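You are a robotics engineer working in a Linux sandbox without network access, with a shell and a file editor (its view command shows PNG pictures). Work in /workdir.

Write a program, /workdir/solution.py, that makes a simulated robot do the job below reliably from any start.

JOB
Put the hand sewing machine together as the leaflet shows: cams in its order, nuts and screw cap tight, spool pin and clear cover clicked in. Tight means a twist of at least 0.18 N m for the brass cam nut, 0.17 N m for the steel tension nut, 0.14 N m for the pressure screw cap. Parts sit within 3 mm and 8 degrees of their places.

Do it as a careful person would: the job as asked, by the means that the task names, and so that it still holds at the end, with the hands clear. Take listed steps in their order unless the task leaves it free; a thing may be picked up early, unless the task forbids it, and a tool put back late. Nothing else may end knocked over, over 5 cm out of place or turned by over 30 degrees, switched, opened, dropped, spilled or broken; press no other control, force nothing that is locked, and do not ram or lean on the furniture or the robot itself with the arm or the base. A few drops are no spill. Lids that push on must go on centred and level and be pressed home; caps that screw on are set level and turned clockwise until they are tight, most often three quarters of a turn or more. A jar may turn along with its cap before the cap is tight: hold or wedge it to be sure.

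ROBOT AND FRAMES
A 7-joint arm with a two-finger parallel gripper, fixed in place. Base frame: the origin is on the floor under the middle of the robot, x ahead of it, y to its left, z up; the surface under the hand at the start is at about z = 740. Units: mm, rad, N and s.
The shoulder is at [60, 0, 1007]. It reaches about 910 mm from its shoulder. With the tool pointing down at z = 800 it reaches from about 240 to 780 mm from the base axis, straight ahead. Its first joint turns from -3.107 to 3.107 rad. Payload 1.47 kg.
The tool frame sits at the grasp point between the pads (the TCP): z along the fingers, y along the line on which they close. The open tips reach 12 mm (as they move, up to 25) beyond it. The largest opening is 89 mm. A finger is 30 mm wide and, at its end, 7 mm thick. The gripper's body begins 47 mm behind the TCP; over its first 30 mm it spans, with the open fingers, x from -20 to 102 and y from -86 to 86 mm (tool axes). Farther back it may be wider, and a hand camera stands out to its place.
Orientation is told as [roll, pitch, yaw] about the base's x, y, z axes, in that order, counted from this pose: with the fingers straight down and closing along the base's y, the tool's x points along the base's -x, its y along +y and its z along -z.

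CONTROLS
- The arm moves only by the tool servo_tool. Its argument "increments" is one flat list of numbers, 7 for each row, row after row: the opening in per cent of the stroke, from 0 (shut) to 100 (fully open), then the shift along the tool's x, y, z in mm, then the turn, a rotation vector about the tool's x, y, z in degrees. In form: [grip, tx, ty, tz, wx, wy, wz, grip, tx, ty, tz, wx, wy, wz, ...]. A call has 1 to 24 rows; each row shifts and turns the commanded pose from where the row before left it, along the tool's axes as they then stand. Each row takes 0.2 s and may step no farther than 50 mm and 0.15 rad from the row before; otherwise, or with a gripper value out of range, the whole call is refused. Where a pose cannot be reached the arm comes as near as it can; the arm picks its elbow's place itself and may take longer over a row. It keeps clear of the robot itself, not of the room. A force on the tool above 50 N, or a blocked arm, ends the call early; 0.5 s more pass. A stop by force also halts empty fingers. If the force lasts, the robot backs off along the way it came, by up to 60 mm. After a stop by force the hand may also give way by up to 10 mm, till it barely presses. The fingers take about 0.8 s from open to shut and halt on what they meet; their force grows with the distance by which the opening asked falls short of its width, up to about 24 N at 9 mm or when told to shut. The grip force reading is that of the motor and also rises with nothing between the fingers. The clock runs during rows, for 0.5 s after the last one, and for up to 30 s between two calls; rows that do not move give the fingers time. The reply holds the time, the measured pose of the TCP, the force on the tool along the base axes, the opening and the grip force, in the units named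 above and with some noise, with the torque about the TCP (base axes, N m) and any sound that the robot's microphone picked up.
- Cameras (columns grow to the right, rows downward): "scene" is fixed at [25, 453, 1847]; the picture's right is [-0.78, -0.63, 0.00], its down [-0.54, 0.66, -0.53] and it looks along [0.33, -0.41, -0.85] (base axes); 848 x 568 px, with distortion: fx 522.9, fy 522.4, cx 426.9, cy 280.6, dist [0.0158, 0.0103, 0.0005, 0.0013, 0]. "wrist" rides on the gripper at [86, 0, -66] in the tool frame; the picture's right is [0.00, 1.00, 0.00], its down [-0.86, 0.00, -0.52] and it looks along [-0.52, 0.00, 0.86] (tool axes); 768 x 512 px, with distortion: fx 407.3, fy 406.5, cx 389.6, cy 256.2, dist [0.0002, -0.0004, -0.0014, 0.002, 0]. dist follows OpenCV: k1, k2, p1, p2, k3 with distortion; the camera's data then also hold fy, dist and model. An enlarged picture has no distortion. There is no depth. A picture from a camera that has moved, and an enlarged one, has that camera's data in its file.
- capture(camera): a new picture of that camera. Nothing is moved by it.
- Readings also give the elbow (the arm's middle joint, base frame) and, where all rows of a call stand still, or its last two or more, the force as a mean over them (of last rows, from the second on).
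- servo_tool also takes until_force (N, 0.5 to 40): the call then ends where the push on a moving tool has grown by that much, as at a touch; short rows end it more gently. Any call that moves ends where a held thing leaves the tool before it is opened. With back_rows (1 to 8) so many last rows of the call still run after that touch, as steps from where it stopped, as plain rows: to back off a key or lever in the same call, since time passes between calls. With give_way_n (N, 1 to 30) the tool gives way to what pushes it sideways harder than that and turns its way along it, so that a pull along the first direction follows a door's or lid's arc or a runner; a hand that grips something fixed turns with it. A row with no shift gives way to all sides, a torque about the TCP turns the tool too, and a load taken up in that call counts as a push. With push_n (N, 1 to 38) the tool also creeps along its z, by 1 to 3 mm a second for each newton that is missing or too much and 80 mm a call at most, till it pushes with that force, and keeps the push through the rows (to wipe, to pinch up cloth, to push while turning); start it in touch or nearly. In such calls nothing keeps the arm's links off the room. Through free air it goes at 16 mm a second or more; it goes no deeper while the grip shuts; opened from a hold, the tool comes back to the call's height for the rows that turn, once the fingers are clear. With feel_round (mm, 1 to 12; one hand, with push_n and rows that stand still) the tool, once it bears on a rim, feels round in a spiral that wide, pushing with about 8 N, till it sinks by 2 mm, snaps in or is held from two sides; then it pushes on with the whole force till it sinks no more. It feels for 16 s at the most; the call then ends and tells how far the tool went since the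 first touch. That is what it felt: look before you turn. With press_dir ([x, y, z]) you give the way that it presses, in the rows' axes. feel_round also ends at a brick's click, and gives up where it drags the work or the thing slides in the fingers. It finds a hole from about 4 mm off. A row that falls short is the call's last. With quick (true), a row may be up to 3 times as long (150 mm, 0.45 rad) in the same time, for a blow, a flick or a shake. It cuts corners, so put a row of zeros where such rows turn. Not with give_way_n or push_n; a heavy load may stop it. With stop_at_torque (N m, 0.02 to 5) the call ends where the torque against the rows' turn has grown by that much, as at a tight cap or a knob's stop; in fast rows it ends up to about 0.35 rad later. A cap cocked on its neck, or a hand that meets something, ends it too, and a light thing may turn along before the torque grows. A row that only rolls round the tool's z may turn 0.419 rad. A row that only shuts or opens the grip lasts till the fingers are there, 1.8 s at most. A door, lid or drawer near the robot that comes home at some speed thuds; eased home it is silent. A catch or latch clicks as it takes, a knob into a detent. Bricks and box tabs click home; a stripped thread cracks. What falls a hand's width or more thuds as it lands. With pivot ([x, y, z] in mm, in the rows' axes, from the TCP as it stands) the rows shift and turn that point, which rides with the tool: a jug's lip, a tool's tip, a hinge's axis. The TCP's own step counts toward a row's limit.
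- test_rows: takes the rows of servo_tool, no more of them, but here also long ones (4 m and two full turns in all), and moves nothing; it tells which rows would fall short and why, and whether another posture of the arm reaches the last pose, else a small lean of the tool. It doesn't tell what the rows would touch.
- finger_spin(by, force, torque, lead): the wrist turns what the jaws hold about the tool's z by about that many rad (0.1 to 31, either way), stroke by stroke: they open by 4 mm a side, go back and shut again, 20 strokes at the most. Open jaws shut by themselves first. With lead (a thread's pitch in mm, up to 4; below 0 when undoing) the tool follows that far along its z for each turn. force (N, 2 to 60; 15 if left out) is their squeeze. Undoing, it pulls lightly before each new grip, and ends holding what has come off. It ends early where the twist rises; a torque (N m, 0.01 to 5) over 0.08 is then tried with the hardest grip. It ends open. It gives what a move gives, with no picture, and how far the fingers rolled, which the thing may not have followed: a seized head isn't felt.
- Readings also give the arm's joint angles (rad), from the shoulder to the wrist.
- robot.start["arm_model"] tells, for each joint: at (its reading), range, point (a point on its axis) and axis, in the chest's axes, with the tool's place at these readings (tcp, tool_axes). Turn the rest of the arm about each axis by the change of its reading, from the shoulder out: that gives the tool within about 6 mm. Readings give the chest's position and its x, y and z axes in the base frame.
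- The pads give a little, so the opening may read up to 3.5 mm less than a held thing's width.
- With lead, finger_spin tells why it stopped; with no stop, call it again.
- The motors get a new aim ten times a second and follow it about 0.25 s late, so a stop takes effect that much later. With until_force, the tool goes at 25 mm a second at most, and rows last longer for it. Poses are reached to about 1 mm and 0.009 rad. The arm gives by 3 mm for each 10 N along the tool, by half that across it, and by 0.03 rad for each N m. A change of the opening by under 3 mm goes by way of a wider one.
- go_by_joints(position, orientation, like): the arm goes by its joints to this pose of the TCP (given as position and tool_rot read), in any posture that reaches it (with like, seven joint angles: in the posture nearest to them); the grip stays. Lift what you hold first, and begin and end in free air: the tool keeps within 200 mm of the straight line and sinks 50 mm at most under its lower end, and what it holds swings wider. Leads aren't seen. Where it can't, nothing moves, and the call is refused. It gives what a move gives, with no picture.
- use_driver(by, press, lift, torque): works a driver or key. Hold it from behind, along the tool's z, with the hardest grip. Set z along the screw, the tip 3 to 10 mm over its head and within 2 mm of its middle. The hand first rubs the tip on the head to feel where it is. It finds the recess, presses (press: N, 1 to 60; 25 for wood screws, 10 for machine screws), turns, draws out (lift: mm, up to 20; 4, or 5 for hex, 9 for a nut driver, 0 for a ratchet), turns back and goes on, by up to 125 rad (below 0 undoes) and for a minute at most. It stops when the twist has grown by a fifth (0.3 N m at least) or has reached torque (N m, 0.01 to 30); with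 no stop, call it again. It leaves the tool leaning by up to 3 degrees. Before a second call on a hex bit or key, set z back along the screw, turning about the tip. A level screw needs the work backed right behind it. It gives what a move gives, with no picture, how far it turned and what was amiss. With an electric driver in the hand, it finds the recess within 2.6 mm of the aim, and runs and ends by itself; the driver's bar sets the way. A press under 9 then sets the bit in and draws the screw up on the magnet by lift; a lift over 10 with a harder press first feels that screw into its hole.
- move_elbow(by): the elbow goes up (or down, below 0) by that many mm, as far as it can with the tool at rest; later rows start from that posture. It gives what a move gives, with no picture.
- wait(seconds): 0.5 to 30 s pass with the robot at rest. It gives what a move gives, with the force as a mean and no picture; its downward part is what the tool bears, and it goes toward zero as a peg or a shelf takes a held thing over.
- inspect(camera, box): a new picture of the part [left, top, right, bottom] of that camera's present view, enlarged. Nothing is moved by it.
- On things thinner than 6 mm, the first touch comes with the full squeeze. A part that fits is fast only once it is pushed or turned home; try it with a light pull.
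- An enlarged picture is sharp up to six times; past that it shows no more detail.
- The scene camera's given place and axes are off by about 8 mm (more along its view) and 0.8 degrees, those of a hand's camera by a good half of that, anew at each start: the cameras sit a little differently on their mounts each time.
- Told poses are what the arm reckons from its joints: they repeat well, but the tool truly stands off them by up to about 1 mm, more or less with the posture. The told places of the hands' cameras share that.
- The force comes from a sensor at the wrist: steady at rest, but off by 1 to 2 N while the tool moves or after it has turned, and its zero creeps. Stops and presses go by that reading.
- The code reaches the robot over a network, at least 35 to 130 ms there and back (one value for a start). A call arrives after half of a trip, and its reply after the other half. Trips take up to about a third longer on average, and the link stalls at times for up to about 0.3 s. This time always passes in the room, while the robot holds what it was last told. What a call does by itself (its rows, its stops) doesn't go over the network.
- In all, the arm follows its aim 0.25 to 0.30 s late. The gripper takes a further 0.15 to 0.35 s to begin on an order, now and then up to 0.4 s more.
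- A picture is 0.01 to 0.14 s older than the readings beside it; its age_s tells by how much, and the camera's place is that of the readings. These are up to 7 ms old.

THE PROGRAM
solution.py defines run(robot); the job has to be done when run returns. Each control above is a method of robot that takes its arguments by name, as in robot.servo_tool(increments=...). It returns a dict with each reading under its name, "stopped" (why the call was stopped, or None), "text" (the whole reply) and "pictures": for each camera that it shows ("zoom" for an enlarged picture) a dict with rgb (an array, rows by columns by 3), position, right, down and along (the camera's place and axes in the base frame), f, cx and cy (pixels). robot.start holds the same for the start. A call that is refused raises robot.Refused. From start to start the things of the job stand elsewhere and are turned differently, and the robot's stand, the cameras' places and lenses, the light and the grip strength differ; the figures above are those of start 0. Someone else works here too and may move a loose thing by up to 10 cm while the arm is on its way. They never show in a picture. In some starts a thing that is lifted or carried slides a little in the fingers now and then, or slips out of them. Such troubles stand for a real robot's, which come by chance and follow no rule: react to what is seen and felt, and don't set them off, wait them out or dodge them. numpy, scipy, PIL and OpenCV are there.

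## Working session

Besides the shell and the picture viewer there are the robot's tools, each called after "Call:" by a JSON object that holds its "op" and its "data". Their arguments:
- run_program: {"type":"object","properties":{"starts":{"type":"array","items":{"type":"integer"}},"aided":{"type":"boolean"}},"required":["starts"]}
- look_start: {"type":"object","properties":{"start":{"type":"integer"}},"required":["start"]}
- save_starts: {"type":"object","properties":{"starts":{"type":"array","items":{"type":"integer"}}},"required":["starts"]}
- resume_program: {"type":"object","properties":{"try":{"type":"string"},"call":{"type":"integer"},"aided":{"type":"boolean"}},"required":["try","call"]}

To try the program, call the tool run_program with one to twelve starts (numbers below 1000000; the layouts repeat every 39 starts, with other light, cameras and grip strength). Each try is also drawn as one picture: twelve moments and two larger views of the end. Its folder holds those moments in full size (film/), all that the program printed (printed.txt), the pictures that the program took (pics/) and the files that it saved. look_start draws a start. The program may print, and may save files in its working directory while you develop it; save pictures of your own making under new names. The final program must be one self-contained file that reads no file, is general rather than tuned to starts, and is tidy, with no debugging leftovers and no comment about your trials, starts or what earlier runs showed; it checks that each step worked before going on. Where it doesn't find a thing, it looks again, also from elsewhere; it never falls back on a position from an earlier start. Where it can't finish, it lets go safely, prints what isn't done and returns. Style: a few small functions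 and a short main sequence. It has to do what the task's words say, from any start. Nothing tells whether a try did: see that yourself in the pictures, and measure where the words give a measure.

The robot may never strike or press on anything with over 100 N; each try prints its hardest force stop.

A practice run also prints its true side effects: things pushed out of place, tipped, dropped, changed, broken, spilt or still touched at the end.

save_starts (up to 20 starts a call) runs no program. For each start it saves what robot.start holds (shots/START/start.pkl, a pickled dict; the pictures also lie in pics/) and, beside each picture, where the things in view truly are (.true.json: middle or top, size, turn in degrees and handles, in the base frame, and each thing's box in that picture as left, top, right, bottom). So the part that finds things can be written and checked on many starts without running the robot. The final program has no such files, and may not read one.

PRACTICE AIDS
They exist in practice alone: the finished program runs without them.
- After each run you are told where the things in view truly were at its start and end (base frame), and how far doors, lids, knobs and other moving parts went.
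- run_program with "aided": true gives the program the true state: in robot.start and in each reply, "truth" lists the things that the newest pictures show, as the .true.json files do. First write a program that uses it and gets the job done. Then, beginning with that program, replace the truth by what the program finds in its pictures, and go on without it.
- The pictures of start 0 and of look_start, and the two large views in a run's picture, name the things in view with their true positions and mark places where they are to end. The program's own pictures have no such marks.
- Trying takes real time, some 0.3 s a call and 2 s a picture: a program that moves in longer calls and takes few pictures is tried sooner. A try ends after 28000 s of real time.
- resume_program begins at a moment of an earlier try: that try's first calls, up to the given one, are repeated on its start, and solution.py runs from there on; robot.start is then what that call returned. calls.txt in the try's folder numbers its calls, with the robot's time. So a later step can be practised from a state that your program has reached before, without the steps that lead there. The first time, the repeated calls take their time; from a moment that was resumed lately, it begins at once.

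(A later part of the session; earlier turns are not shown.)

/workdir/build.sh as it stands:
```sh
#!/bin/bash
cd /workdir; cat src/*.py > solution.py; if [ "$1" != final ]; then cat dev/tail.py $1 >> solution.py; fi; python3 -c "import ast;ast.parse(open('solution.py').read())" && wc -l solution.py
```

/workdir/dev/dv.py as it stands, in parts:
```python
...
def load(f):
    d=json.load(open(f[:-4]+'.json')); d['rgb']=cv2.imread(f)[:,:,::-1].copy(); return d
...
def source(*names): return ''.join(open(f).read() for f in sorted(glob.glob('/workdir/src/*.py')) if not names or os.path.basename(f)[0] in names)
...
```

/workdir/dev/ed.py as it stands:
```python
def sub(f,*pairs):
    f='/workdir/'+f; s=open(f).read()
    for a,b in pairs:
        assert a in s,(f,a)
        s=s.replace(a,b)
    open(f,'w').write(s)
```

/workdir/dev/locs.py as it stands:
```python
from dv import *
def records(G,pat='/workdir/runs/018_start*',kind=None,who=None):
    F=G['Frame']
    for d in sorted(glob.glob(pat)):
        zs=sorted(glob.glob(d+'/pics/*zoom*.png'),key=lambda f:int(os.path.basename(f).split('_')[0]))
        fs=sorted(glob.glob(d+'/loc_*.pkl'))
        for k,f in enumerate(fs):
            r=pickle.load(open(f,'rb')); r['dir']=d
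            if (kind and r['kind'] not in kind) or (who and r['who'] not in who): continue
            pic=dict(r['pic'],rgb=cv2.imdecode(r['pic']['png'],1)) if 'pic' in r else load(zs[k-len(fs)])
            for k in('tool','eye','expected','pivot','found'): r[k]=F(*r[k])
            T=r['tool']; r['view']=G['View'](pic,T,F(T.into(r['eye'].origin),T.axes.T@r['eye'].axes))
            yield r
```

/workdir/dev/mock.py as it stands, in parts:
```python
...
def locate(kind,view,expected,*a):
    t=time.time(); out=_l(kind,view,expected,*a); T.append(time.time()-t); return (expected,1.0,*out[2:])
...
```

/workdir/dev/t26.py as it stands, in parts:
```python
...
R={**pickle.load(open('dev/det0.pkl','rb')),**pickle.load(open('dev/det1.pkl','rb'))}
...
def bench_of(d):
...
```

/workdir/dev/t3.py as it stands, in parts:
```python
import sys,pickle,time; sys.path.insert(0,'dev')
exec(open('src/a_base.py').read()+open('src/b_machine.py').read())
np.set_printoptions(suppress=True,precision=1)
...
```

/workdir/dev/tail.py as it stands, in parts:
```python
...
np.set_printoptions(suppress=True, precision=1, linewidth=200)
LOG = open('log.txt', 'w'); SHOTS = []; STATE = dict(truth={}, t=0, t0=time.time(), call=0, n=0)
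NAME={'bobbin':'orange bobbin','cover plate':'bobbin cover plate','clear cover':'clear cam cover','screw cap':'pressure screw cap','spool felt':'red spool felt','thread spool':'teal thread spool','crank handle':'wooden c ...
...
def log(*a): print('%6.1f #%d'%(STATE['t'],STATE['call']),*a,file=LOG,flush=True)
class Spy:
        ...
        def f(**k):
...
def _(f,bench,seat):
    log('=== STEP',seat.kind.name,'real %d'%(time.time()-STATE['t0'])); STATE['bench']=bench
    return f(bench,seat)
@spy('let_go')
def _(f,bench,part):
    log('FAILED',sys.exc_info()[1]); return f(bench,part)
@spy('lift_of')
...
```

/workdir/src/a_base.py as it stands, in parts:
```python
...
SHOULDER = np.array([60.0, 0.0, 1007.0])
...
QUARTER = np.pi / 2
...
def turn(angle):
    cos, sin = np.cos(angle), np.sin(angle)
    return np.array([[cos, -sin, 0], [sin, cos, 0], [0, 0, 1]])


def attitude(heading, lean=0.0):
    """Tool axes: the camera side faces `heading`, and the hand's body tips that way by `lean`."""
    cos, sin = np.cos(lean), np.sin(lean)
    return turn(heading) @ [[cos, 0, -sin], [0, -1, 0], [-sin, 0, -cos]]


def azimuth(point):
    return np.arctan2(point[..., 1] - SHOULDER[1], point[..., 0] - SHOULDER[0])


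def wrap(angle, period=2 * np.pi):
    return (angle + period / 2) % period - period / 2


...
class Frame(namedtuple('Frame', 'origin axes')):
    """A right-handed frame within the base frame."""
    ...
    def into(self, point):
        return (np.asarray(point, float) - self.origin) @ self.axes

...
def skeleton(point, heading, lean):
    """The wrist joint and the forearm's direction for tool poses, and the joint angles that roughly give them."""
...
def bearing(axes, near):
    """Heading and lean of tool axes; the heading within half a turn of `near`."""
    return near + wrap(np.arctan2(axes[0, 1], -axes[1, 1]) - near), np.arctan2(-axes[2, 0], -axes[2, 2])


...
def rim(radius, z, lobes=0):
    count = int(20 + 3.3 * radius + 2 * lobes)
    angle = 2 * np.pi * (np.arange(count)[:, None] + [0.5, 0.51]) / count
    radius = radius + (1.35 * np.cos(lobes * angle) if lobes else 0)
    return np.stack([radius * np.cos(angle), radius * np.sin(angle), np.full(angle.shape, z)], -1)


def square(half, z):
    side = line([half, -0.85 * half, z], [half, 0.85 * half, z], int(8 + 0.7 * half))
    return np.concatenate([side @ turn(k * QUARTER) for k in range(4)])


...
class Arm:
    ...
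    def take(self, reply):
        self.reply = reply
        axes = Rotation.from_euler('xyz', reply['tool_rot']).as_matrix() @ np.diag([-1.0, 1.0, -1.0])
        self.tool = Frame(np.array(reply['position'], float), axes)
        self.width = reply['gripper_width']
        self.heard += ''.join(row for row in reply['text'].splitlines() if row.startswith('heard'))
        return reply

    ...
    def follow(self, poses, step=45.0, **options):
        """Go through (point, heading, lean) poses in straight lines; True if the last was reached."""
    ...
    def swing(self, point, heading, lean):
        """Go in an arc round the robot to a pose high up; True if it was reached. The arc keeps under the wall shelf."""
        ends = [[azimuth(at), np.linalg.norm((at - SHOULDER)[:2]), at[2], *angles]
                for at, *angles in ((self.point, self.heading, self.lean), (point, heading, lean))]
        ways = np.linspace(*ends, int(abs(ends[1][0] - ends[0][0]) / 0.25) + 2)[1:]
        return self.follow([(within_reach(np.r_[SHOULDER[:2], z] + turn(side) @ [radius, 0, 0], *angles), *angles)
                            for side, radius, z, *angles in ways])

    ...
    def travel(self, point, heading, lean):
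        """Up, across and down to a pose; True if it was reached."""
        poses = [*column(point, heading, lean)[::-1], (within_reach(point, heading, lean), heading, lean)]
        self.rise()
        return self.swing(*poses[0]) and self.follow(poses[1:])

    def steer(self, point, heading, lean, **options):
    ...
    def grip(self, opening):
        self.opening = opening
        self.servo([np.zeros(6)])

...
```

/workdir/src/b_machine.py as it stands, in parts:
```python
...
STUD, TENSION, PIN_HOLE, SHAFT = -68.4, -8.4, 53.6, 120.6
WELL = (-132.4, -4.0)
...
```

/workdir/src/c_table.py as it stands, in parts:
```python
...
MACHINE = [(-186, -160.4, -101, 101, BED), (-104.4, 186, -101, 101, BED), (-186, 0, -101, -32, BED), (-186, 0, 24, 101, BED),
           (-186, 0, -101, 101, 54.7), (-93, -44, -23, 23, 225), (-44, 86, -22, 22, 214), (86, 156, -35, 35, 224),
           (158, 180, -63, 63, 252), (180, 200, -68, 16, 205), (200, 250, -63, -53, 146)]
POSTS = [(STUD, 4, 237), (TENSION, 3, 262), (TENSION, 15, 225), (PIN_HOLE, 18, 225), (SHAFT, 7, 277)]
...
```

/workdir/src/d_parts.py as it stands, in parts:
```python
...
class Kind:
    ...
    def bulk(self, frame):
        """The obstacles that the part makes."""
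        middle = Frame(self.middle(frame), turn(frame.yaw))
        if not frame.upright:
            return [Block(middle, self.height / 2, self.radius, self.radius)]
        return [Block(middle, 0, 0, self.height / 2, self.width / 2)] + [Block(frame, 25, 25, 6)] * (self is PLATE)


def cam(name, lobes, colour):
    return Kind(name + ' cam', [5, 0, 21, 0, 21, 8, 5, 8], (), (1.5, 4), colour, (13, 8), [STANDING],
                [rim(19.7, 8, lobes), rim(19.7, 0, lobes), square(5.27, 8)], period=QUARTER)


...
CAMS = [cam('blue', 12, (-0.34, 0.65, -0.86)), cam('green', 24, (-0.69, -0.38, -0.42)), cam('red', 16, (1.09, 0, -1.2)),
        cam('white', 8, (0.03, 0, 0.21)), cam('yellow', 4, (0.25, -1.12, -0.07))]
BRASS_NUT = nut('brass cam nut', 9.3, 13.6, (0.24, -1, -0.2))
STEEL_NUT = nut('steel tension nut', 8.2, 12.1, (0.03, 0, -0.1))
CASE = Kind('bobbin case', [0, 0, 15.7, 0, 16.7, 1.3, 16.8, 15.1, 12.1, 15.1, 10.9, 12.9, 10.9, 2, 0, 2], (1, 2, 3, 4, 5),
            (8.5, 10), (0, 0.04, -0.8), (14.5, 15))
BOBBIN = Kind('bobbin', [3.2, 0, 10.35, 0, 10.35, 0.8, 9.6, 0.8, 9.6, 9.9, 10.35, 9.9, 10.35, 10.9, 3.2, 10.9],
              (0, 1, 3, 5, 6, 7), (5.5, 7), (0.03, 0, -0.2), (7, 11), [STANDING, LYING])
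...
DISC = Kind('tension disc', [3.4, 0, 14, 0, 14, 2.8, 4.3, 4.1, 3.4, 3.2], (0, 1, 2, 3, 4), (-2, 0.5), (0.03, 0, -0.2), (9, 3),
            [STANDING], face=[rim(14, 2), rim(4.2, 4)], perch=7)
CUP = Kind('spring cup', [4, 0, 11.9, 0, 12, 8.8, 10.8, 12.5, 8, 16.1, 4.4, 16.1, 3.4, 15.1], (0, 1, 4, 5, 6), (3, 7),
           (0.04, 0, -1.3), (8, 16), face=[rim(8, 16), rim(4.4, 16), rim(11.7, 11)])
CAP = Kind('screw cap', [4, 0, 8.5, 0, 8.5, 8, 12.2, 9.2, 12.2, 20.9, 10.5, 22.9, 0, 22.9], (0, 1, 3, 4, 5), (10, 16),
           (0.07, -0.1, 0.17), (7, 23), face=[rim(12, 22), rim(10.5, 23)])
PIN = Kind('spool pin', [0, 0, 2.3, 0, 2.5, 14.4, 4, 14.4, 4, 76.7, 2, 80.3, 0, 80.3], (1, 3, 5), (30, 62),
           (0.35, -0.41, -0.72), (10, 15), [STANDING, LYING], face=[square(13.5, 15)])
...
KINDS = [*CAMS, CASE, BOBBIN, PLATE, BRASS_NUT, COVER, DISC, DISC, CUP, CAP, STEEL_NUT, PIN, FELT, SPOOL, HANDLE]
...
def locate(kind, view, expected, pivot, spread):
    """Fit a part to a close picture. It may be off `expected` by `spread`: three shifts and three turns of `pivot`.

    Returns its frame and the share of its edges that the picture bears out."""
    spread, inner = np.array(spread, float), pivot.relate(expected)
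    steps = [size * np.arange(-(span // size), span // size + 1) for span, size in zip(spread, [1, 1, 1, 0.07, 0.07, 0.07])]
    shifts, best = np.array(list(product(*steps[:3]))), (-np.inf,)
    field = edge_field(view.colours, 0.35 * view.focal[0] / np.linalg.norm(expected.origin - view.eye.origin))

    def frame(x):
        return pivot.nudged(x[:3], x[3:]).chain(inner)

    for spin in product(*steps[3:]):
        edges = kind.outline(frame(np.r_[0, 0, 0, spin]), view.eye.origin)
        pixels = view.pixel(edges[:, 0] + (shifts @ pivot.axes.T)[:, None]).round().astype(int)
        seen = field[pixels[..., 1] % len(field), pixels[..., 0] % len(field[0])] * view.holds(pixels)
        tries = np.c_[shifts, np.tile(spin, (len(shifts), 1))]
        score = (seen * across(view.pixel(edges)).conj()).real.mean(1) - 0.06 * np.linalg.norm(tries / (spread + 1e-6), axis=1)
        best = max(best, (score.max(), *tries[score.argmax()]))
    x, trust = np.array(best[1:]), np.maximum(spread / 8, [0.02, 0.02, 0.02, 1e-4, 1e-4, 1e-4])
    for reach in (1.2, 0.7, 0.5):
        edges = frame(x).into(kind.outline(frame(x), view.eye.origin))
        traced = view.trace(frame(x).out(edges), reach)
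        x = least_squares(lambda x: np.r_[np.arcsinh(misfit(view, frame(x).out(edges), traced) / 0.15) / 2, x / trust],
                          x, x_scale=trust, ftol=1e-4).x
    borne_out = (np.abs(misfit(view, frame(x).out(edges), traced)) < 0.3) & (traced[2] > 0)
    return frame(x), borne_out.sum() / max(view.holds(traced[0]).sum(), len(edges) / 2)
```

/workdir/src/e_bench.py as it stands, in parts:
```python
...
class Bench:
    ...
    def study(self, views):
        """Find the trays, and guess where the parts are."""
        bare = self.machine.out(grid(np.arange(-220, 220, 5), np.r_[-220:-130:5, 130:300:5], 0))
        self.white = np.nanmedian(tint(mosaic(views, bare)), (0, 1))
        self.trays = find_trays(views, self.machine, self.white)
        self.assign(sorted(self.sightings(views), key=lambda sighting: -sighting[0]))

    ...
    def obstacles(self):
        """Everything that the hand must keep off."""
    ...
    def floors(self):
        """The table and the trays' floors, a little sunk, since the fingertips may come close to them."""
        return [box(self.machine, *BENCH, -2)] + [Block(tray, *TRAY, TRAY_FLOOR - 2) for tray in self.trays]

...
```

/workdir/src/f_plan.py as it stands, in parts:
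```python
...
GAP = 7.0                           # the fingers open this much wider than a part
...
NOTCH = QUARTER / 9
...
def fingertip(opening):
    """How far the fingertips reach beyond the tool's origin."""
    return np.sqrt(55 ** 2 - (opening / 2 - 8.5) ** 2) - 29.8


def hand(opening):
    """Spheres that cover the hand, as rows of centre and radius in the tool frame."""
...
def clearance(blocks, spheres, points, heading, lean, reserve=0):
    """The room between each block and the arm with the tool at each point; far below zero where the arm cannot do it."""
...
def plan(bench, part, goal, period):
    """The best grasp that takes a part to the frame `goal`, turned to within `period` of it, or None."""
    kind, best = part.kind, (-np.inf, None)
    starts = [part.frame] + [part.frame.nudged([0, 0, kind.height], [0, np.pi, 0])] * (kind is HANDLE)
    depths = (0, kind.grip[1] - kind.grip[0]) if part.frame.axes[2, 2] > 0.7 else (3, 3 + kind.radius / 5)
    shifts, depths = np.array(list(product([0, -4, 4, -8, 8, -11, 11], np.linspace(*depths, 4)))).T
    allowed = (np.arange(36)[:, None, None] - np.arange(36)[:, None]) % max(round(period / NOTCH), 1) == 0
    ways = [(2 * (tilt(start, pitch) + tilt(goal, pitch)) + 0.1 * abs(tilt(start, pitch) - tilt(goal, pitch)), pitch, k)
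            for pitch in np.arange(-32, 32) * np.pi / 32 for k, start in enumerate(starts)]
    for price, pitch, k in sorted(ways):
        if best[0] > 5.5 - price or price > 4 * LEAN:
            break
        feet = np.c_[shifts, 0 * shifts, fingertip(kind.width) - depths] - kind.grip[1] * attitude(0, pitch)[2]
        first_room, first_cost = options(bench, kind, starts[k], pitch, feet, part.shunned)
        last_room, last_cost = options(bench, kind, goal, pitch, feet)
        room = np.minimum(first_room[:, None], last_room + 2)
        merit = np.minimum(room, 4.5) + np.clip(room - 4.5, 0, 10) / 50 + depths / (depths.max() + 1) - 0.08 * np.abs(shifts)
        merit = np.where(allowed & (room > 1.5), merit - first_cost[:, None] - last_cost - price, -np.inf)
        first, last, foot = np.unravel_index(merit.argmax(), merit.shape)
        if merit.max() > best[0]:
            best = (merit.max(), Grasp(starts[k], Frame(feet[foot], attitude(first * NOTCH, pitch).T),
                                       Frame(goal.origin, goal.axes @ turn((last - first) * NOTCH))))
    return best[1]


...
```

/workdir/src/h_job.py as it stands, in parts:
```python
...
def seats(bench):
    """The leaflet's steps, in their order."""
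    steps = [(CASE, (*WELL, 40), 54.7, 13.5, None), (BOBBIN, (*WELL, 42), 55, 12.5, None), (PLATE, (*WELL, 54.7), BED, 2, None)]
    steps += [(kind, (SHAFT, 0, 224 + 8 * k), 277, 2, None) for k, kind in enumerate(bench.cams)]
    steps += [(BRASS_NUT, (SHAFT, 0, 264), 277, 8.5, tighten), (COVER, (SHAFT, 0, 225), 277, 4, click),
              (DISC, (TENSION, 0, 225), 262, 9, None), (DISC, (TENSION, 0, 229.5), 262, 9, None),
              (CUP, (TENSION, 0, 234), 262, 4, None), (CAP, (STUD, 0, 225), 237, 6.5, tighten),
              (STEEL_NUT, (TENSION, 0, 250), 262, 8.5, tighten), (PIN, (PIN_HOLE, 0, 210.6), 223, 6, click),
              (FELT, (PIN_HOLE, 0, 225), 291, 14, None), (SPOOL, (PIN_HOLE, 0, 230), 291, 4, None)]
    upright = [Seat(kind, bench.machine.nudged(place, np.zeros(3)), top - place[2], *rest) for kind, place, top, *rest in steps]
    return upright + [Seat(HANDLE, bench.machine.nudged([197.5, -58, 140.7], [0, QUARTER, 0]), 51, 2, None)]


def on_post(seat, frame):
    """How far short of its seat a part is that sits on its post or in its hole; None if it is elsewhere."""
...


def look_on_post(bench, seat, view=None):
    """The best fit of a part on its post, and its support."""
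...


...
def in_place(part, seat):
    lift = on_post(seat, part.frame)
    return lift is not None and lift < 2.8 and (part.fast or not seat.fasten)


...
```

```bash
cd /workdir && export OMP_NUM_THREADS=1 && cat > dev/t41.py <<'EOF'
from t26 import *
def bench_run(d):
    s=pickle.load(open(d+'/study.pkl','rb')); R[d]=(s['machine'],s['sheet'],s['trays'],[f for _,f in s['loose']]); return bench_of(d)
def advance_to(B,n):
    for seat in seats(B)[:n]:
        part=next(p for p in B.loose if p.kind is seat.kind); B.loose.remove(part); B.fixed+=seat.kind.bulk(seat.frame)[:1]
    seat=seats(B)[n]; return seat,next(p for p in B.loose if p.kind is seat.kind)
def why(B,part):
    kind=part.kind; blocks=B.obstacles()+B.floors(); sp=hand(kind.width+GAP)
    shifts,depths=np.array(list(product([0,-4,4,-8,8,-11,11],np.linspace(0,kind.grip[1]-kind.grip[0],4)))).T
    for pitch in np.arange(-9,9)*np.pi/32:
        best=(-999,)
        for notch in range(36):
            feet=np.c_[shifts,0*shifts,fingertip(kind.width)-depths]-kind.grip[1]*attitude(0,pitch)[2]
            axes=part.frame.axes@attitude(notch*NOTCH,pitch); h,l=bearing(axes,azimuth(part.frame.origin)); pts=part.frame.origin-feet@axes.T
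            c=clearance(blocks,sp,pts,h,l,10); f=c.min(0).argmax(); w,e=skeleton(pts[f],h,l)[:2]
            best=max(best,(c[:,f].min().round(1),notch,'%.2f'%(h-azimuth(part.frame.origin)),shifts[f],[(int(k),round(blocks[k].height),float(c[k,f].round(1))) for k in np.nonzero(c[:,f]<6)[0]][:4],B.machine.into(w).round(),round(np.linalg.norm(w-SHOULDER))))
        print('%.2f'%pitch,*best)
if __name__=='__main__':
    B=bench_run(sys.argv[1]); n=int(sys.argv[2]); seat,part=advance_to(B,n)
    print(part.kind.name,B.machine.into(part.frame.origin),B.machine.into(SHOULDER)); why(B,part)
EOF
python3 dev/t41.py runs/022_start3 8
```

```text
brass cam nut [167.31 155.37  -0.  ] [  25.66 -543.34  267.25]
-0.88 -12.2 15 1.25 4.0 [(1, 30, -12.2), (30, 2, -3.3), (40, 6, 3.6), (49, 28, -11.9)] [313. -17. 175.] 607
-0.79 -9.1 0 -1.37 -11.0 [(1, 30, -1.7), (24, 262, -9.1), (40, 6, 3.7)] [-15.  79. 210.] 627
-0.69 -1.6 0 -1.37 -11.0 [(1, 30, -1.6), (40, 6, 3.7)] [  5.  79. 226.] 624
-0.59 -0.9 0 -1.37 -11.0 [(1, 30, -0.9), (40, 6, 3.7)] [ 25.  79. 240.] 623
-0.49 -0.1 0 -1.37 -11.0 [(1, 30, -0.1), (40, 6, 3.6)] [ 47.  79. 251.] 623
-0.39 0.7 0 -1.37 -11.0 [(1, 30, 0.7), (27, 277, 2.9), (40, 6, 3.6)] [ 69.  80. 261.] 624
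-0.29 1.1 0 -1.37 -11.0 [(1, 30, 1.2), (8, 126, 3.7), (27, 277, 1.1), (40, 6, 3.6)] [ 92.  80. 269.] 627
-0.20 -1.0 0 -1.37 11.0 [(1, 30, -0.6), (8, 126, -1.0), (22, 4, 5.6), (27, 277, -0.8)] [ 95.  80. 270.] 627
-0.10 -7.4 1 -1.20 -4.0 [(1, 30, 1.2), (8, 126, -7.4), (40, 6, 3.5)] [132.  77. 276.] 629
0.00 -5.7 7 -0.15 8.0 [(8, 126, -5.7), (40, 6, 3.8)] [150.  73. 279.] 629
0.10 -7.4 19 1.95 4.0 [(1, 30, 1.2), (8, 126, -7.4), (40, 6, 3.5)] [132.  77. 276.] 629
0.20 -1.0 18 1.77 -11.0 [(1, 30, -0.6), (8, 126, -1.0), (22, 4, 5.6), (27, 277, -0.8)] [ 95.  80. 270.] 627
0.29 1.1 18 1.77 11.0 [(1, 30, 1.2), (8, 126, 3.7), (27, 277, 1.1), (40, 6, 3.6)] [ 92.  80. 269.] 627
0.39 0.7 18 1.77 11.0 [(1, 30, 0.7), (27, 277, 2.9), (40, 6, 3.6)] [ 69.  80. 261.] 624
0.49 -0.1 18 1.77 11.0 [(1, 30, -0.1), (40, 6, 3.6)] [ 47.  79. 251.] 623
0.59 -0.9 18 1.77 11.0 [(1, 30, -0.9), (40, 6, 3.7)] [ 25.  79. 240.] 623
0.69 -1.6 18 1.77 11.0 [(1, 30, -1.6), (40, 6, 3.7)] [  5.  79. 226.] 624
0.79 -9.1 18 1.77 11.0 [(1, 30, -1.7), (24, 262, -9.1), (40, 6, 3.7)] [-15.  79. 210.] 627
```

```bash
cd /workdir && export OMP_NUM_THREADS=1 && cat > dev/t42.py <<'EOF'
from locs import *
exec(source())
names={k.name:k for k in KINDS}
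def yawerr(fr,t): return np.degrees(wrap(fr.yaw-np.radians(t['yaw']),QUARTER))
out={}
for r in records(globals(),'/workdir/runs/02[12]_start*',[k.name for k in CAMS],['examine']):
    k=names[r['kind']]
    if not r['truth'] or r['sup']<0.5: continue
    t=r['truth'][0]; res=[]
    t0=time.time()
    for a in np.radians([0,7,19,31,44,58,73]):
        e=Frame(r['expected'].origin,turn(a)); fr,s=locate(k,r['view'],e,r['pivot'],r['spread']); res.append('%5.1f/%.2f'%(yawerr(fr,t),s))
    print(r['dir'][-9:],k.name[:5],' '.join(res),'%.2f'%((time.time()-t0)/7),flush=True)
EOF
python3 dev/t42.py
```

```text
21_start0 white   0.3/0.89   0.4/0.89   0.5/0.85   0.0/0.85   0.2/0.87   0.2/0.87   0.2/0.89 0.31
21_start0 red c  -0.5/0.87  -0.5/0.88  -0.5/0.89  -0.4/0.89  -0.4/0.89  -0.4/0.87  -0.3/0.87 0.31
21_start0 blue   -0.1/0.94  -0.2/0.95  -0.0/0.93  -0.0/0.94   0.0/0.93  -0.2/0.96  -0.1/0.94 0.28
21_start0 green   0.1/0.96   0.0/0.95   0.1/0.96   0.1/0.96   0.1/0.97  -0.1/0.97  -0.0/0.98 0.32
21_start0 yello  -0.2/0.88  -0.3/0.92   0.1/0.88   0.2/0.89  -1.1/0.91  -1.0/0.88  -0.6/0.90 0.28
1_start10 white   0.1/0.84   0.2/0.85  -0.4/0.86  -0.4/0.85  -0.1/0.89  -0.1/0.86   0.0/0.85 0.26
1_start10 yello   1.9/0.91   0.4/0.92   0.6/0.92   0.7/0.92   1.0/0.92   1.3/0.92   1.6/0.94 0.26
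1_start10 green  -0.3/0.88  14.7/0.74  -0.4/0.91  -0.4/0.92  -0.3/0.92  -0.3/0.90  14.7/0.78 0.34
1_start10 red c   0.5/0.86   0.3/0.91   0.3/0.92   0.3/0.91   0.4/0.93   0.4/0.91   0.4/0.91 0.32
1_start10 blue   -0.3/0.88  -0.2/0.91  -0.2/0.89  -0.1/0.90  -0.0/0.92  -0.0/0.90  -0.0/0.89 0.28
1_start20 yello  -1.5/0.91  -1.4/0.93  -1.1/0.90  -1.0/0.93  -0.7/0.90  -0.3/0.92  -0.0/0.91 0.27
1_start20 white   0.1/0.92   0.2/0.90   0.2/0.91   0.3/0.92   0.4/0.90   0.4/0.93   0.1/0.92 0.25
1_start20 blue   -0.1/0.91  -0.1/0.90   0.0/0.90   0.1/0.93  -0.2/0.90  -0.2/0.91  -0.2/0.93 0.27
1_start20 red c   0.0/0.92  -0.1/0.89  -0.6/0.92  -0.5/0.95  -0.4/0.90  -0.2/0.93  -0.2/0.91 0.29
1_start20 green   0.5/0.91   0.5/0.90   0.5/0.92   0.5/0.92   0.5/0.93   0.4/0.97   0.4/0.98 0.34
21_start3 yello   2.2/0.88  -0.0/0.93   0.2/0.95   0.6/0.92   1.1/0.93   1.6/0.92   1.9/0.91 0.26
21_start3 white   1.3/0.92   0.6/0.93   0.8/0.93   0.9/0.93   0.9/0.93   1.0/0.94   1.2/0.92 0.26
21_start3 blue    0.2/0.88   0.3/0.90   0.3/0.88   0.3/0.88   0.4/0.89   0.4/0.90   0.2/0.92 0.30
21_start3 green   0.7/0.92   0.6/0.92   0.6/0.91   0.6/0.91   0.7/0.91   0.7/0.91   0.7/0.91 0.33
21_start3 red c   0.3/0.90   0.4/0.88   0.4/0.88   0.5/0.91   0.4/0.90   0.3/0.87   0.3/0.86 0.30
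22_start0 white   0.5/0.88   0.5/0.87   0.6/0.88   0.2/0.87   0.3/0.90   0.4/0.89   0.5/0.86 0.26
22_start0 red c  -0.5/0.89  -0.5/0.90  -0.5/0.89  -0.4/0.90  -0.3/0.90  -0.3/0.90  -0.3/0.90 0.29
22_start0 blue    0.0/0.90  -0.0/0.90   0.1/0.90   0.2/0.92   0.1/0.91  -0.1/0.90  -0.1/0.90 0.26
22_start0 green   0.1/0.94  15.0/0.80  15.0/0.81  15.1/0.82   0.1/0.94   0.0/0.97   0.1/0.96 0.27
22_start0 yello  -0.4/0.87  -0.2/0.87   0.1/0.90   0.3/0.84  -0.8/0.87  -0.7/0.88  -0.7/0.88 0.23
2_start10 white   0.3/0.87   0.0/0.89  -0.3/0.87  -0.4/0.87  -0.2/0.84  -0.1/0.84  -0.0/0.84 0.25
2_start10 yello   1.9/0.90  -0.2/0.90   0.1/0.88   0.4/0.89   0.7/0.90   1.1/0.92   1.2/0.92 0.23
2_start10 green  -0.4/0.89  -0.3/0.89  -0.4/0.93  -0.4/0.94  -0.3/0.93  -0.4/0.94  -0.3/0.92 0.28
2_start10 red c   0.5/0.90   0.3/0.91   0.3/0.91   0.4/0.91   0.4/0.90   0.4/0.91   0.4/0.90 0.27
2_start10 blue   -0.1/0.93  -0.2/0.91  -0.1/0.91  -0.0/0.93   0.1/0.93  -0.1/0.92   0.1/0.91 0.25
2_start20 yello  -1.7/0.90  -1.6/0.90  -1.6/0.90  -0.9/0.91  -0.7/0.94  -0.5/0.95  -0.1/0.91 0.22
2_start20 white   0.4/0.95   0.4/0.92   0.5/0.90   0.4/0.90   0.5/0.92   0.6/0.90   0.1/0.89 0.24
2_start20 blue   -0.1/0.90   0.1/0.91   0.1/0.89   0.2/0.91  -0.2/0.90  -0.2/0.89  -0.2/0.90 0.26
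2_start20 red c  -0.0/0.94  -0.1/0.93  -0.6/0.92  -0.6/0.92  -0.3/0.91  -0.1/0.91  -0.2/0.94 0.26
2_start20 green   0.4/0.93   0.4/0.95   0.4/0.94   0.4/0.94   0.4/0.95   0.3/0.97   0.4/0.97 0.30
22_start3 yello   1.6/0.92  -0.5/0.93  -0.3/0.92   0.2/0.93   0.2/0.93   0.5/0.91   1.1/0.90 0.23
22_start3 white   0.5/0.92  -0.0/0.91   0.1/0.91   0.2/0.92   0.4/0.92   0.4/0.94   0.5/0.91 0.24
22_start3 blue   -0.4/0.90  -0.4/0.88  -0.4/0.88  -0.3/0.90  -0.0/0.90  -0.2/0.90  -0.3/0.87 0.26
22_start3 green -15.1/0.79  -0.0/0.94  -0.0/0.94  -0.0/0.94   0.0/0.94  15.0/0.76   0.0/0.94 0.28
22_start3 red c  -0.3/0.91  -0.3/0.90  -0.2/0.88  -0.2/0.90  -0.2/0.90  -0.3/0.88  -0.3/0.88 0.27
22_start3 green  30.2/0.77   0.2/0.94   0.2/0.94   0.2/0.94   0.2/0.93  15.2/0.76   0.3/0.94 0.29
```

```bash
cd /workdir && export OMP_NUM_THREADS=1 && cat > /tmp/e.py <<'EOF'
import sys; sys.path.insert(0,'dev')
from ed import sub
sub('src/d_parts.py',("[rim(19.7, 8, lobes), rim(19.7, 0, lobes), square(5.27, 8)], period=QUARTER)","[rim(19.7, 8, lobes), rim(19.7, 0, lobes), *[square(5.27, 8)] * 3], period=QUARTER)"),
("[1, 1, 1, 0.07, 0.07, 0.07])]","[1, 1, 1, 0.07, 0.07, 0.05])]"),
("np.maximum(spread / 8, [0.02, 0.02, 0.02, 1e-4, 1e-4, 1e-4])","np.maximum(spread / [8, 8, 8, 8, 8, 3], [0.02, 0.02, 0.02, 1e-4, 1e-4, 1e-4])"))
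EOF
python3 /tmp/e.py; python3 dev/t42.py | grep "green\|yello"
```

```text
21_start0 green   0.0/0.97   0.0/0.97   0.1/0.98   0.1/0.97   0.1/0.97  -0.0/0.99  -0.0/0.98 0.55
21_start0 yello  -0.4/0.91  -0.2/0.92  -0.3/0.94  -0.2/0.94  -0.5/0.93  -0.4/0.91  -0.3/0.93 0.45
1_start10 yello   1.1/0.92   0.8/0.91   0.8/0.91   0.9/0.93   0.9/0.92   1.0/0.93   0.9/0.94 0.44
1_start10 green  -0.3/0.93  -0.4/0.92  -0.3/0.94  -0.3/0.95  -0.3/0.95  -0.3/0.95  -0.3/0.94 0.52
1_start20 yello  -0.8/0.94  -0.7/0.94  -0.7/0.93  -0.7/0.94  -0.7/0.94  -0.7/0.94  -0.6/0.92 0.44
1_start20 green   0.5/0.94   0.5/0.95   0.5/0.93   0.5/0.95   0.5/0.95   0.4/0.97   0.4/0.96 0.45
21_start3 yello   1.2/0.94   0.9/0.93   0.9/0.92   1.1/0.93   1.0/0.93   1.0/0.93   1.0/0.93 0.38
21_start3 green   0.7/0.94   0.7/0.93   0.7/0.94   0.7/0.94   0.7/0.93   0.6/0.94   0.7/0.94 0.43
22_start0 green   0.1/0.96   0.1/0.96   0.1/0.96   0.1/0.96   0.1/0.96   0.1/0.97   0.0/0.97 0.39
22_start0 yello  -0.3/0.92  -0.3/0.91  -0.4/0.91  -0.3/0.91  -0.5/0.92  -0.5/0.92  -0.4/0.92 0.33
2_start10 yello   0.9/0.93   0.7/0.93   0.7/0.93   0.7/0.94   0.7/0.94   0.7/0.93   0.7/0.93 0.42
2_start10 green  -0.4/0.93  -0.3/0.94  -0.3/0.96  -0.4/0.95  -0.3/0.95  -0.3/0.96  -0.3/0.96 0.49
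2_start20 yello  -0.9/0.95  -0.8/0.97  -0.8/0.95  -0.8/0.94  -0.7/0.96  -0.7/0.95  -0.7/0.95 0.43
2_start20 green   0.4/0.96   0.4/0.96   0.4/0.96   0.4/0.96   0.4/0.96   0.3/0.96   0.3/0.96 0.60
22_start3 yello   0.2/0.95   0.1/0.94   0.1/0.95   0.2/0.95   0.2/0.94   0.2/0.94   0.3/0.95 0.48
22_start3 green  -0.1/0.95  -0.0/0.96   0.0/0.96   0.0/0.96  -0.0/0.96   0.0/0.95   0.0/0.96 0.49
22_start3 green   0.1/0.94   0.2/0.96   0.2/0.96   0.2/0.97   0.2/0.96   0.2/0.97   0.2/0.96 0.50
```

```bash
cd /workdir && export OMP_NUM_THREADS=1 && grep -o "j \[[^]]*\]" runs/022_start10/log.txt | head -200 | awk '{gsub(/[j\[\]]/,""); printf "%s ", $1}'; echo; cat > /tmp/x.py <<'EOF'

def run(robot):
    r=robot.start; print(r['position'],r['joint angles'],r['elbow'])
    for by in (300,300):
        t=r['time_s']; r=robot.move_elbow(by=by); print(round(r['time_s']-t,1),r['position'],r['tool_rot'],r['joint angles'],r['elbow'],r['stopped'],r['text'].split('\n')[-3:])
EOF
./build.sh /tmp/x.py
```

```text
0.4 0. 0.1 0.1 0.7 0.7 0.7 0.6 0.6 1.8 1.8 0.5 0.5 0.6 0.6 0.5 0.5 0.5 0.5 0.4 0.4 0.2 0.2 0.1 0.1 0.1 0.1 0.2 0.2 -0. -0. 0.1 0.1 0.1 0.1 0. 0. 0.1 0.1 0.1 0.1 0.1 0.1 0.1 0.1 0.2 0.2 0.5 0.5 0.6 0.6 0.7 0.7 0.7 0.7 0.7 0.7 0.7 0.7 0.8 0.8 0.8 0.8 0.8 0.8 0.8 0.8 0.8 0.7 0.6 0.6 0.6 0.6 0.6 0.6 0.6 0.5 0.5 0.7 0.7 0.7 0.5 0.4 0.4 0.4 0.4 0.6 0.6 0.6 0.6 0.6 0.6 0.7 0.7 0.7 0.6 0.6 0.6 0.5 0.5 0.6 0.6 0.6 0.6 0.6 0.6 0.6 0.6 0.6 0.6 0.6 0.6 0.6 0.6 0.6 0.6 0.5 0.5 0.5 0.5 0.5 0.5 0.6 0.6 0.6 0.6 0.5 0.5 0.5 0.5 0.5 0.3 0.3 0.3 0.3 0.3 0.3 0.3 0.3 0.3 0.3 0.5 0.4 0.4 0.4 0.4 0.4 0.4 0.9 0.9 0.9 0.9 0.9 1. 1. 0.9 0.9 0.9 0.9 0.9 0.9 0.9 0.8 0.8 2.1 1.3 1.3 1.3 1.3 1.3 1.3 1.3 1.3 1.3 0.9 0.8 0.8 0.8 0.8 0.8 1.4 1.4 1.4 1.4 1.3 1.3 1.3 1.3 1.3 1.2 1.1 1. 1. 1. 1. 1. 2. 1.6 1.6 1.6 
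1366 solution.py
```

Call:
{"op": "resume_program", "data": {"try": "022_start10", "call": 247}}

```text
start 10: the program ran to its end; ended at 381 s after 2 calls; force stops 0; side effects: none; picture: runs/023_start10/film.png
truly, at the start (base frame, mm): bobbin case middle [53.0, 667.0, 756.0], turned -149.0 degrees; orange bobbin middle [187.0, 374.0, 746.0], turned -101.0 degrees; bobbin cover plate middle [166.0, 666.0, 758.0], turned 93.0 degrees; blue stitch cam middle [-43.0, 701.0, 744.0], turned -141.0 degrees; yellow stitch cam middle [193.0, 802.0, 753.0], turned -44.0 degrees; red stitch cam middle [16.0, 616.0, 753.0], turned -44.0 degrees; white stitch cam middle [355.0, 674.0, 744.0], turned -125.0 degrees; green stitch cam middle [31.0, 741.0, 744.0], turned 149.0 degrees; tension disc middle [477.0, 126.0, 758.0], turned -45.0 degrees; tension disc middle [523.0, 172.0, 758.0], turned -45.0 degrees; spring cup middle [108.0, 724.0, 757.0], turned 0.0 degrees; red spool felt middle [568.0, 217.0, 758.0], turned -45.0 degrees; teal thread spool middle [690.0, 223.0, 777.0], turned 76.0 degrees; wooden crank handle middle [537.0, 67.0, 761.0], turned 136.0 degrees; brass cam nut middle [586.0, 427.0, 747.0], turned 16.0 degrees; clear cam cover middle [627.0, 158.0, 779.0], turned -45.0 degrees
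truly, at the end (base frame, mm): bobbin cover plate middle [258.0, 564.0, 803.0], turned 45.0 degrees; blue stitch cam middle [440.0, 387.0, 969.0], turned 135.0 degrees; yellow stitch cam middle [440.0, 387.0, 977.0], turned -42.0 degrees; red stitch cam middle [440.0, 387.0, 985.0], turned -45.0 degrees; white stitch cam middle [440.0, 387.0, 993.0], turned -135.0 degrees; green stitch cam middle [31.0, 741.0, 744.0], turned 149.0 degrees; tension disc middle [477.0, 126.0, 758.0], turned -45.0 degrees; tension disc middle [523.0, 172.0, 758.0], turned -45.0 degrees; spring cup middle [108.0, 724.0, 757.0], turned 0.0 degrees; red spool felt middle [568.0, 217.0, 758.0], turned -45.0 degrees; teal thread spool middle [690.0, 223.0, 777.0], turned 76.0 degrees; wooden crank handle middle [537.0, 67.0, 761.0], turned 136.0 degrees; brass cam nut middle [586.0, 427.0, 747.0], turned 16.0 degrees; clear cam cover middle [627.0, 158.0, 779.0], turned -45.0 degrees; steel tension nut middle [730.0, 148.0, 747.0], turned -50.0 degrees; pressure screw cap middle [105.0, 590.0, 761.0], turned -43.0 degrees
[37.8, 646.8, 1121.6] [1.121, 0.82, 1.178, 0.744, -0.717, 1.712, -0.391] [116.1, 225.9, 1191.9]
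1.7 [38.2, 646.8, 1122.3] [0.002, 0.192, -0.895] [1.436, 0.623, 0.258, 0.78, -0.042, 1.597, -0.614] [75.0, 211.9, 1214.8] None ['out of reach, approached as far as the arm can: row 1', 'chest position: [-0.2, -0.0, 1007.0]', 'chest axes: [[1.0, 0.0, 0.0], [0.0, 1.0, 0.0], [0.0, 0.0, 1.0]]']
0.9 [38.1, 646.8, 1122.0] [0.002, 0.19, -0.895] [1.435, 0.623, 0.26, 0.78, -0.044, 1.595, -0.614] [75.0, 211.9, 1214.8] None ['out of reach, approached as far as the arm can: row 1', 'chest position: [-0.2, -0.0, 1007.0]', 'chest axes: [[1.0, 0.0, 0.0], [0.0, 1.0, 0.0], [0.0, 0.0, 1.0]]']
```

```bash
cd /workdir && export OMP_NUM_THREADS=1 && cat > /tmp/e.py <<'EOF'
import sys; sys.path.insert(0,'dev')
from ed import sub
sub('src/a_base.py',('''        """Up, across and down to a pose; True if it was reached."""''','''        """Up, across and, with the elbow high, down to a pose; True if it was reached."""'''),
("""        return self.swing(*poses[0]) and self.follow(poses[1:])
""","""        across = self.swing(*poses[0])
        if abs(self.reply['joint angles'][2]) > 0.4:
            self.take(self.robot.move_elbow(by=300))
        return across and self.follow(poses[1:])
"""))
sub('src/c_table.py',("(158, 180, -63, 63, 252), ","(158, 180, -30, 30, 252), (158, 180, -48, 48, 244),\n           (158, 180, -63, 63, 230), "),
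("(86, 156, -35, 35, 224),\n           (158, 180, -30","(86, 156, -35, 35, 225),\n           (158, 180, -30"))
sub('src/h_job.py',("(CASE, (*WELL, 40), 54.7, 13.5, None), (BOBBIN, (*WELL, 42), 55, 12.5, None)","(CASE, (*WELL, 39.5), 54.7, 14, None), (BOBBIN, (*WELL, 42), 55, 12.5, None)"),
("(SHAFT, 0, 224 + 8 * k), 277, 2, None)","(SHAFT, 0, 225 + 8 * k), 277, 3, None)"),
("(BRASS_NUT, (SHAFT, 0, 264), 277, 8.5, tighten)","(BRASS_NUT, (SHAFT, 0, 265), 277, 7.5, tighten)"),
("(DISC, (TENSION, 0, 225), 262, 9, None), (DISC, (TENSION, 0, 229.5), 262, 9, None)","(DISC, (TENSION, 0, 225.5), 262, 8.5, None), (DISC, (TENSION, 0, 230.5), 262, 8, None)"),
("(CUP, (TENSION, 0, 234), 262, 4, None), (CAP, (STUD, 0, 225), 237, 6.5, tighten)","(CUP, (TENSION, 0, 235), 262, 3, None), (CAP, (STUD, 0, 225.5), 237, 6, tighten)"),
("(STEEL_NUT, (TENSION, 0, 250), 262, 8.5, tighten), (PIN, (PIN_HOLE, 0, 210.6), 223, 6, click)","(STEEL_NUT, (TENSION, 0, 251), 262, 7.5, tighten), (PIN, (PIN_HOLE, 0, 211), 223, 6, click)"),
("""    lift = on_post(seat, part.frame)
    return lift is not None and lift < 2.8 and (part.fast or not seat.fasten)
""","""    lift, period = on_post(seat, part.frame), part.kind.period
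    askew = period and abs(wrap(part.frame.yaw - seat.frame.yaw, period))
    return lift is not None and lift < 2.8 and askew < 0.1 and (part.fast or not seat.fasten)
"""))
sub('src/f_plan.py',("allowed & (room > 1.5)","allowed & (room > 1)"))
sub('dev/tail.py',("""STATE['bench']=bench
    return f(bench,seat)""","""STATE['bench']=bench
    if PROBE: log('PROBE before'); look_on_post(bench,seat)
    ok=f(bench,seat)
    if PROBE and ok: log('PROBE after'); look_on_post(bench,seat)
    return ok"""),("LOG = open(","PROBE=True; LOG = open("))
EOF
python3 /tmp/e.py; ./build.sh; grep -n "MACHINE = " -A4 src/c_table.py; python3 dev/t41.py runs/022_start3 8 | sed -n 4,10p; (python3 dev/t26.py 0 > /tmp/a0.txt & python3 dev/t26.py 1 > /tmp/a1.txt; wait); cat /tmp/a0.txt /tmp/a1.txt | grep -v "^      " | cut -c1-250
```

```text
1369 solution.py
8:MACHINE = [(-186, -160.4, -101, 101, BED), (-104.4, 186, -101, 101, BED), (-186, 0, -101, -32, BED), (-186, 0, 24, 101, BED),
9-           (-186, 0, -101, 101, 54.7), (-93, -44, -23, 23, 225), (-44, 86, -22, 22, 214), (86, 156, -35, 35, 225),
10-           (158, 180, -30, 30, 252), (158, 180, -48, 48, 244),
11-           (158, 180, -63, 63, 230), (180, 200, -68, 16, 205), (200, 250, -63, -53, 146)]
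12-POSTS = [(STUD, 4, 237), (TENSION, 3, 262), (TENSION, 15, 225), (PIN_HOLE, 18, 225), (SHAFT, 7, 277)]
-0.69 -1.6 0 -1.37 -11.0 [(1, 30, -1.6), (42, 6, 3.7)] [  5.  79. 226.] 624
-0.59 -0.9 0 -1.37 -11.0 [(1, 30, -0.9), (42, 6, 3.7)] [ 25.  79. 240.] 623
-0.49 -0.1 0 -1.37 -11.0 [(1, 30, -0.1), (42, 6, 3.6)] [ 47.  79. 251.] 623
-0.39 0.7 0 -1.37 -11.0 [(1, 30, 0.7), (24, 4, 5.2), (29, 277, 2.9), (42, 6, 3.6)] [ 69.  80. 261.] 624
-0.29 1.1 0 -1.37 -11.0 [(1, 30, 1.2), (29, 277, 1.1), (42, 6, 3.6)] [ 92.  80. 269.] 627
-0.20 1.8 1 -1.20 -11.0 [(1, 30, 1.8), (9, 122, 4.5), (29, 277, 3.6), (42, 6, 3.5)] [116.  73. 272.] 623
-0.10 3.5 2 -1.02 -11.0 [(1, 30, 4.8), (9, 122, 4.1), (42, 6, 3.5)] [139.  75. 275.] 629
start0 plan 2.3 route 1.5 bobse 0.3/0.3, bobin 0.2/0.2, covte 0.3/0.3, redam 0.1/0.1, braut 0.1/0.1, steut -0.2/-0.2, spoin -0.1/-0.1 
start10 plan 2.7 route 1.6 bobse 0.2/0.2, bobin 0.2/0.2, covte 0.3/0.3, yelam -0.5/-0.5, whiam -0.2/-0.2, gream -0.2/-0.2, braut 0.1/0.1, sprup -0.1/-0.1 
start2 plan 3.6 route 1.2 bobse 0.2/0.2, bobin 0.3/0.3, covte 0.3/0.3, braut 0.1/0.1, steut -0.4/-0.4 
start4 plan 3.2 route 1.4 bobse 0.2/0.2, bobin 0.3/0.3, covte 0.3/0.3, yelam -0.2/-0.2, whiam -0.1/-0.1, braut 0.1/0.1 
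start6 plan 2.8 route 1.4 bobse 0.2/0.2, bobin 0.3/0.3, covte 0.3/0.3, bluam -0.2/-0.2, yelam -0.2/-0.2, gream -0.1/-0.1 
start8 plan 3.0 route 1.5 bobse 0.2/0.2, bobin 0.6/0.6, covte 0.3/0.3, braut -0.3/-0.3, sprup -0.2/-0.2, spoin -0.1/-0.1 
start13 plan 2.2 route 1.1 bobse 0.2/0.2, bobin 0.3/0.3, covte 0.3/0.3 
start21 plan 2.7 route 1.4 bobse 0.2/0.2, bobin 0.3/0.3, covte 0.3/0.3, steut -0.1/-0.1 
start27 plan 2.6 route 1.4 bobse 0.2/0.2, bobin 0.3/0.3, covte 0.3/0.3, redam 0.2/0.2, braut 0.1/0.1 
start35 plan 2.6 route 1.3 bobse 0.2/0.2, bobin 0.2/0.2, covte 0.3/0.3 
start24 plan 2.1 route 1.4 bobse 0.2/0.2, bobin 0.3/0.3, covte 0.3/0.3 
start1 plan 2.2 route 1.3 bobse 0.2/0.2, bobin 0.6/0.6, covte 0.3/0.3, whiam -0.1/-0.1, spoin -0.3/-0.3, throl -0.1/-0.1 
start11 plan 2.6 route 1.3 bobse 0.2/0.2, bobin 0.3/0.3, covte 0.3/0.3 
start3 plan 3.8 route 1.9 bobse 0.2/0.2, bobin 0.2/0.2, covte 0.3/0.3, yelam -0.1/-0.1, scrap -1.0/-1.0, steut -0.1/-0.1, spoin -0.2/-0.2 
start5 plan 3.2 route 1.6 bobse 0.2/0.2, bobin 0.3/0.3, covte 0.3/0.3 
start7 plan 2.7 route 1.4 bobse 0.2/0.2, bobin 0.2/0.2, covte 0.3/0.3, cleer -0.2/-0.2, sprup 0.2/0.2, steut -0.1/-0.1 
start9 plan 2.8 route 1.4 bobse 0.2/0.2, bobin 0.3/0.3, covte 0.3/0.3, spoin -0.1/-0.1, throl -0.3/-0.3 
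start16 plan 2.3 route 1.1 bobse 0.2/0.2, bobin 0.2/0.2, covte 0.3/0.3, yelam -0.1/-0.1, NONE white cam*[-17. 276.], braut -0.4/-0.4, spoin -0.1/-0.1 
start22 plan 2.8 route 1.2 bobse 0.2/0.2, bobin 0.3/0.3, covte 0.3/0.3, sprup -0.1/-0.1, steut 0.1/0.1 
start33 plan 2.8 route 1.3 bobse 0.2/0.2, bobin 0.3/0.3, covte 0.3/0.3 
start37 plan 2.8 route 1.3 bobse 0.2/0.2, bobin 0.3/0.3, covte 0.3/0.3, yelam -0.1/-0.1, steut -0.2/-0.2 
```

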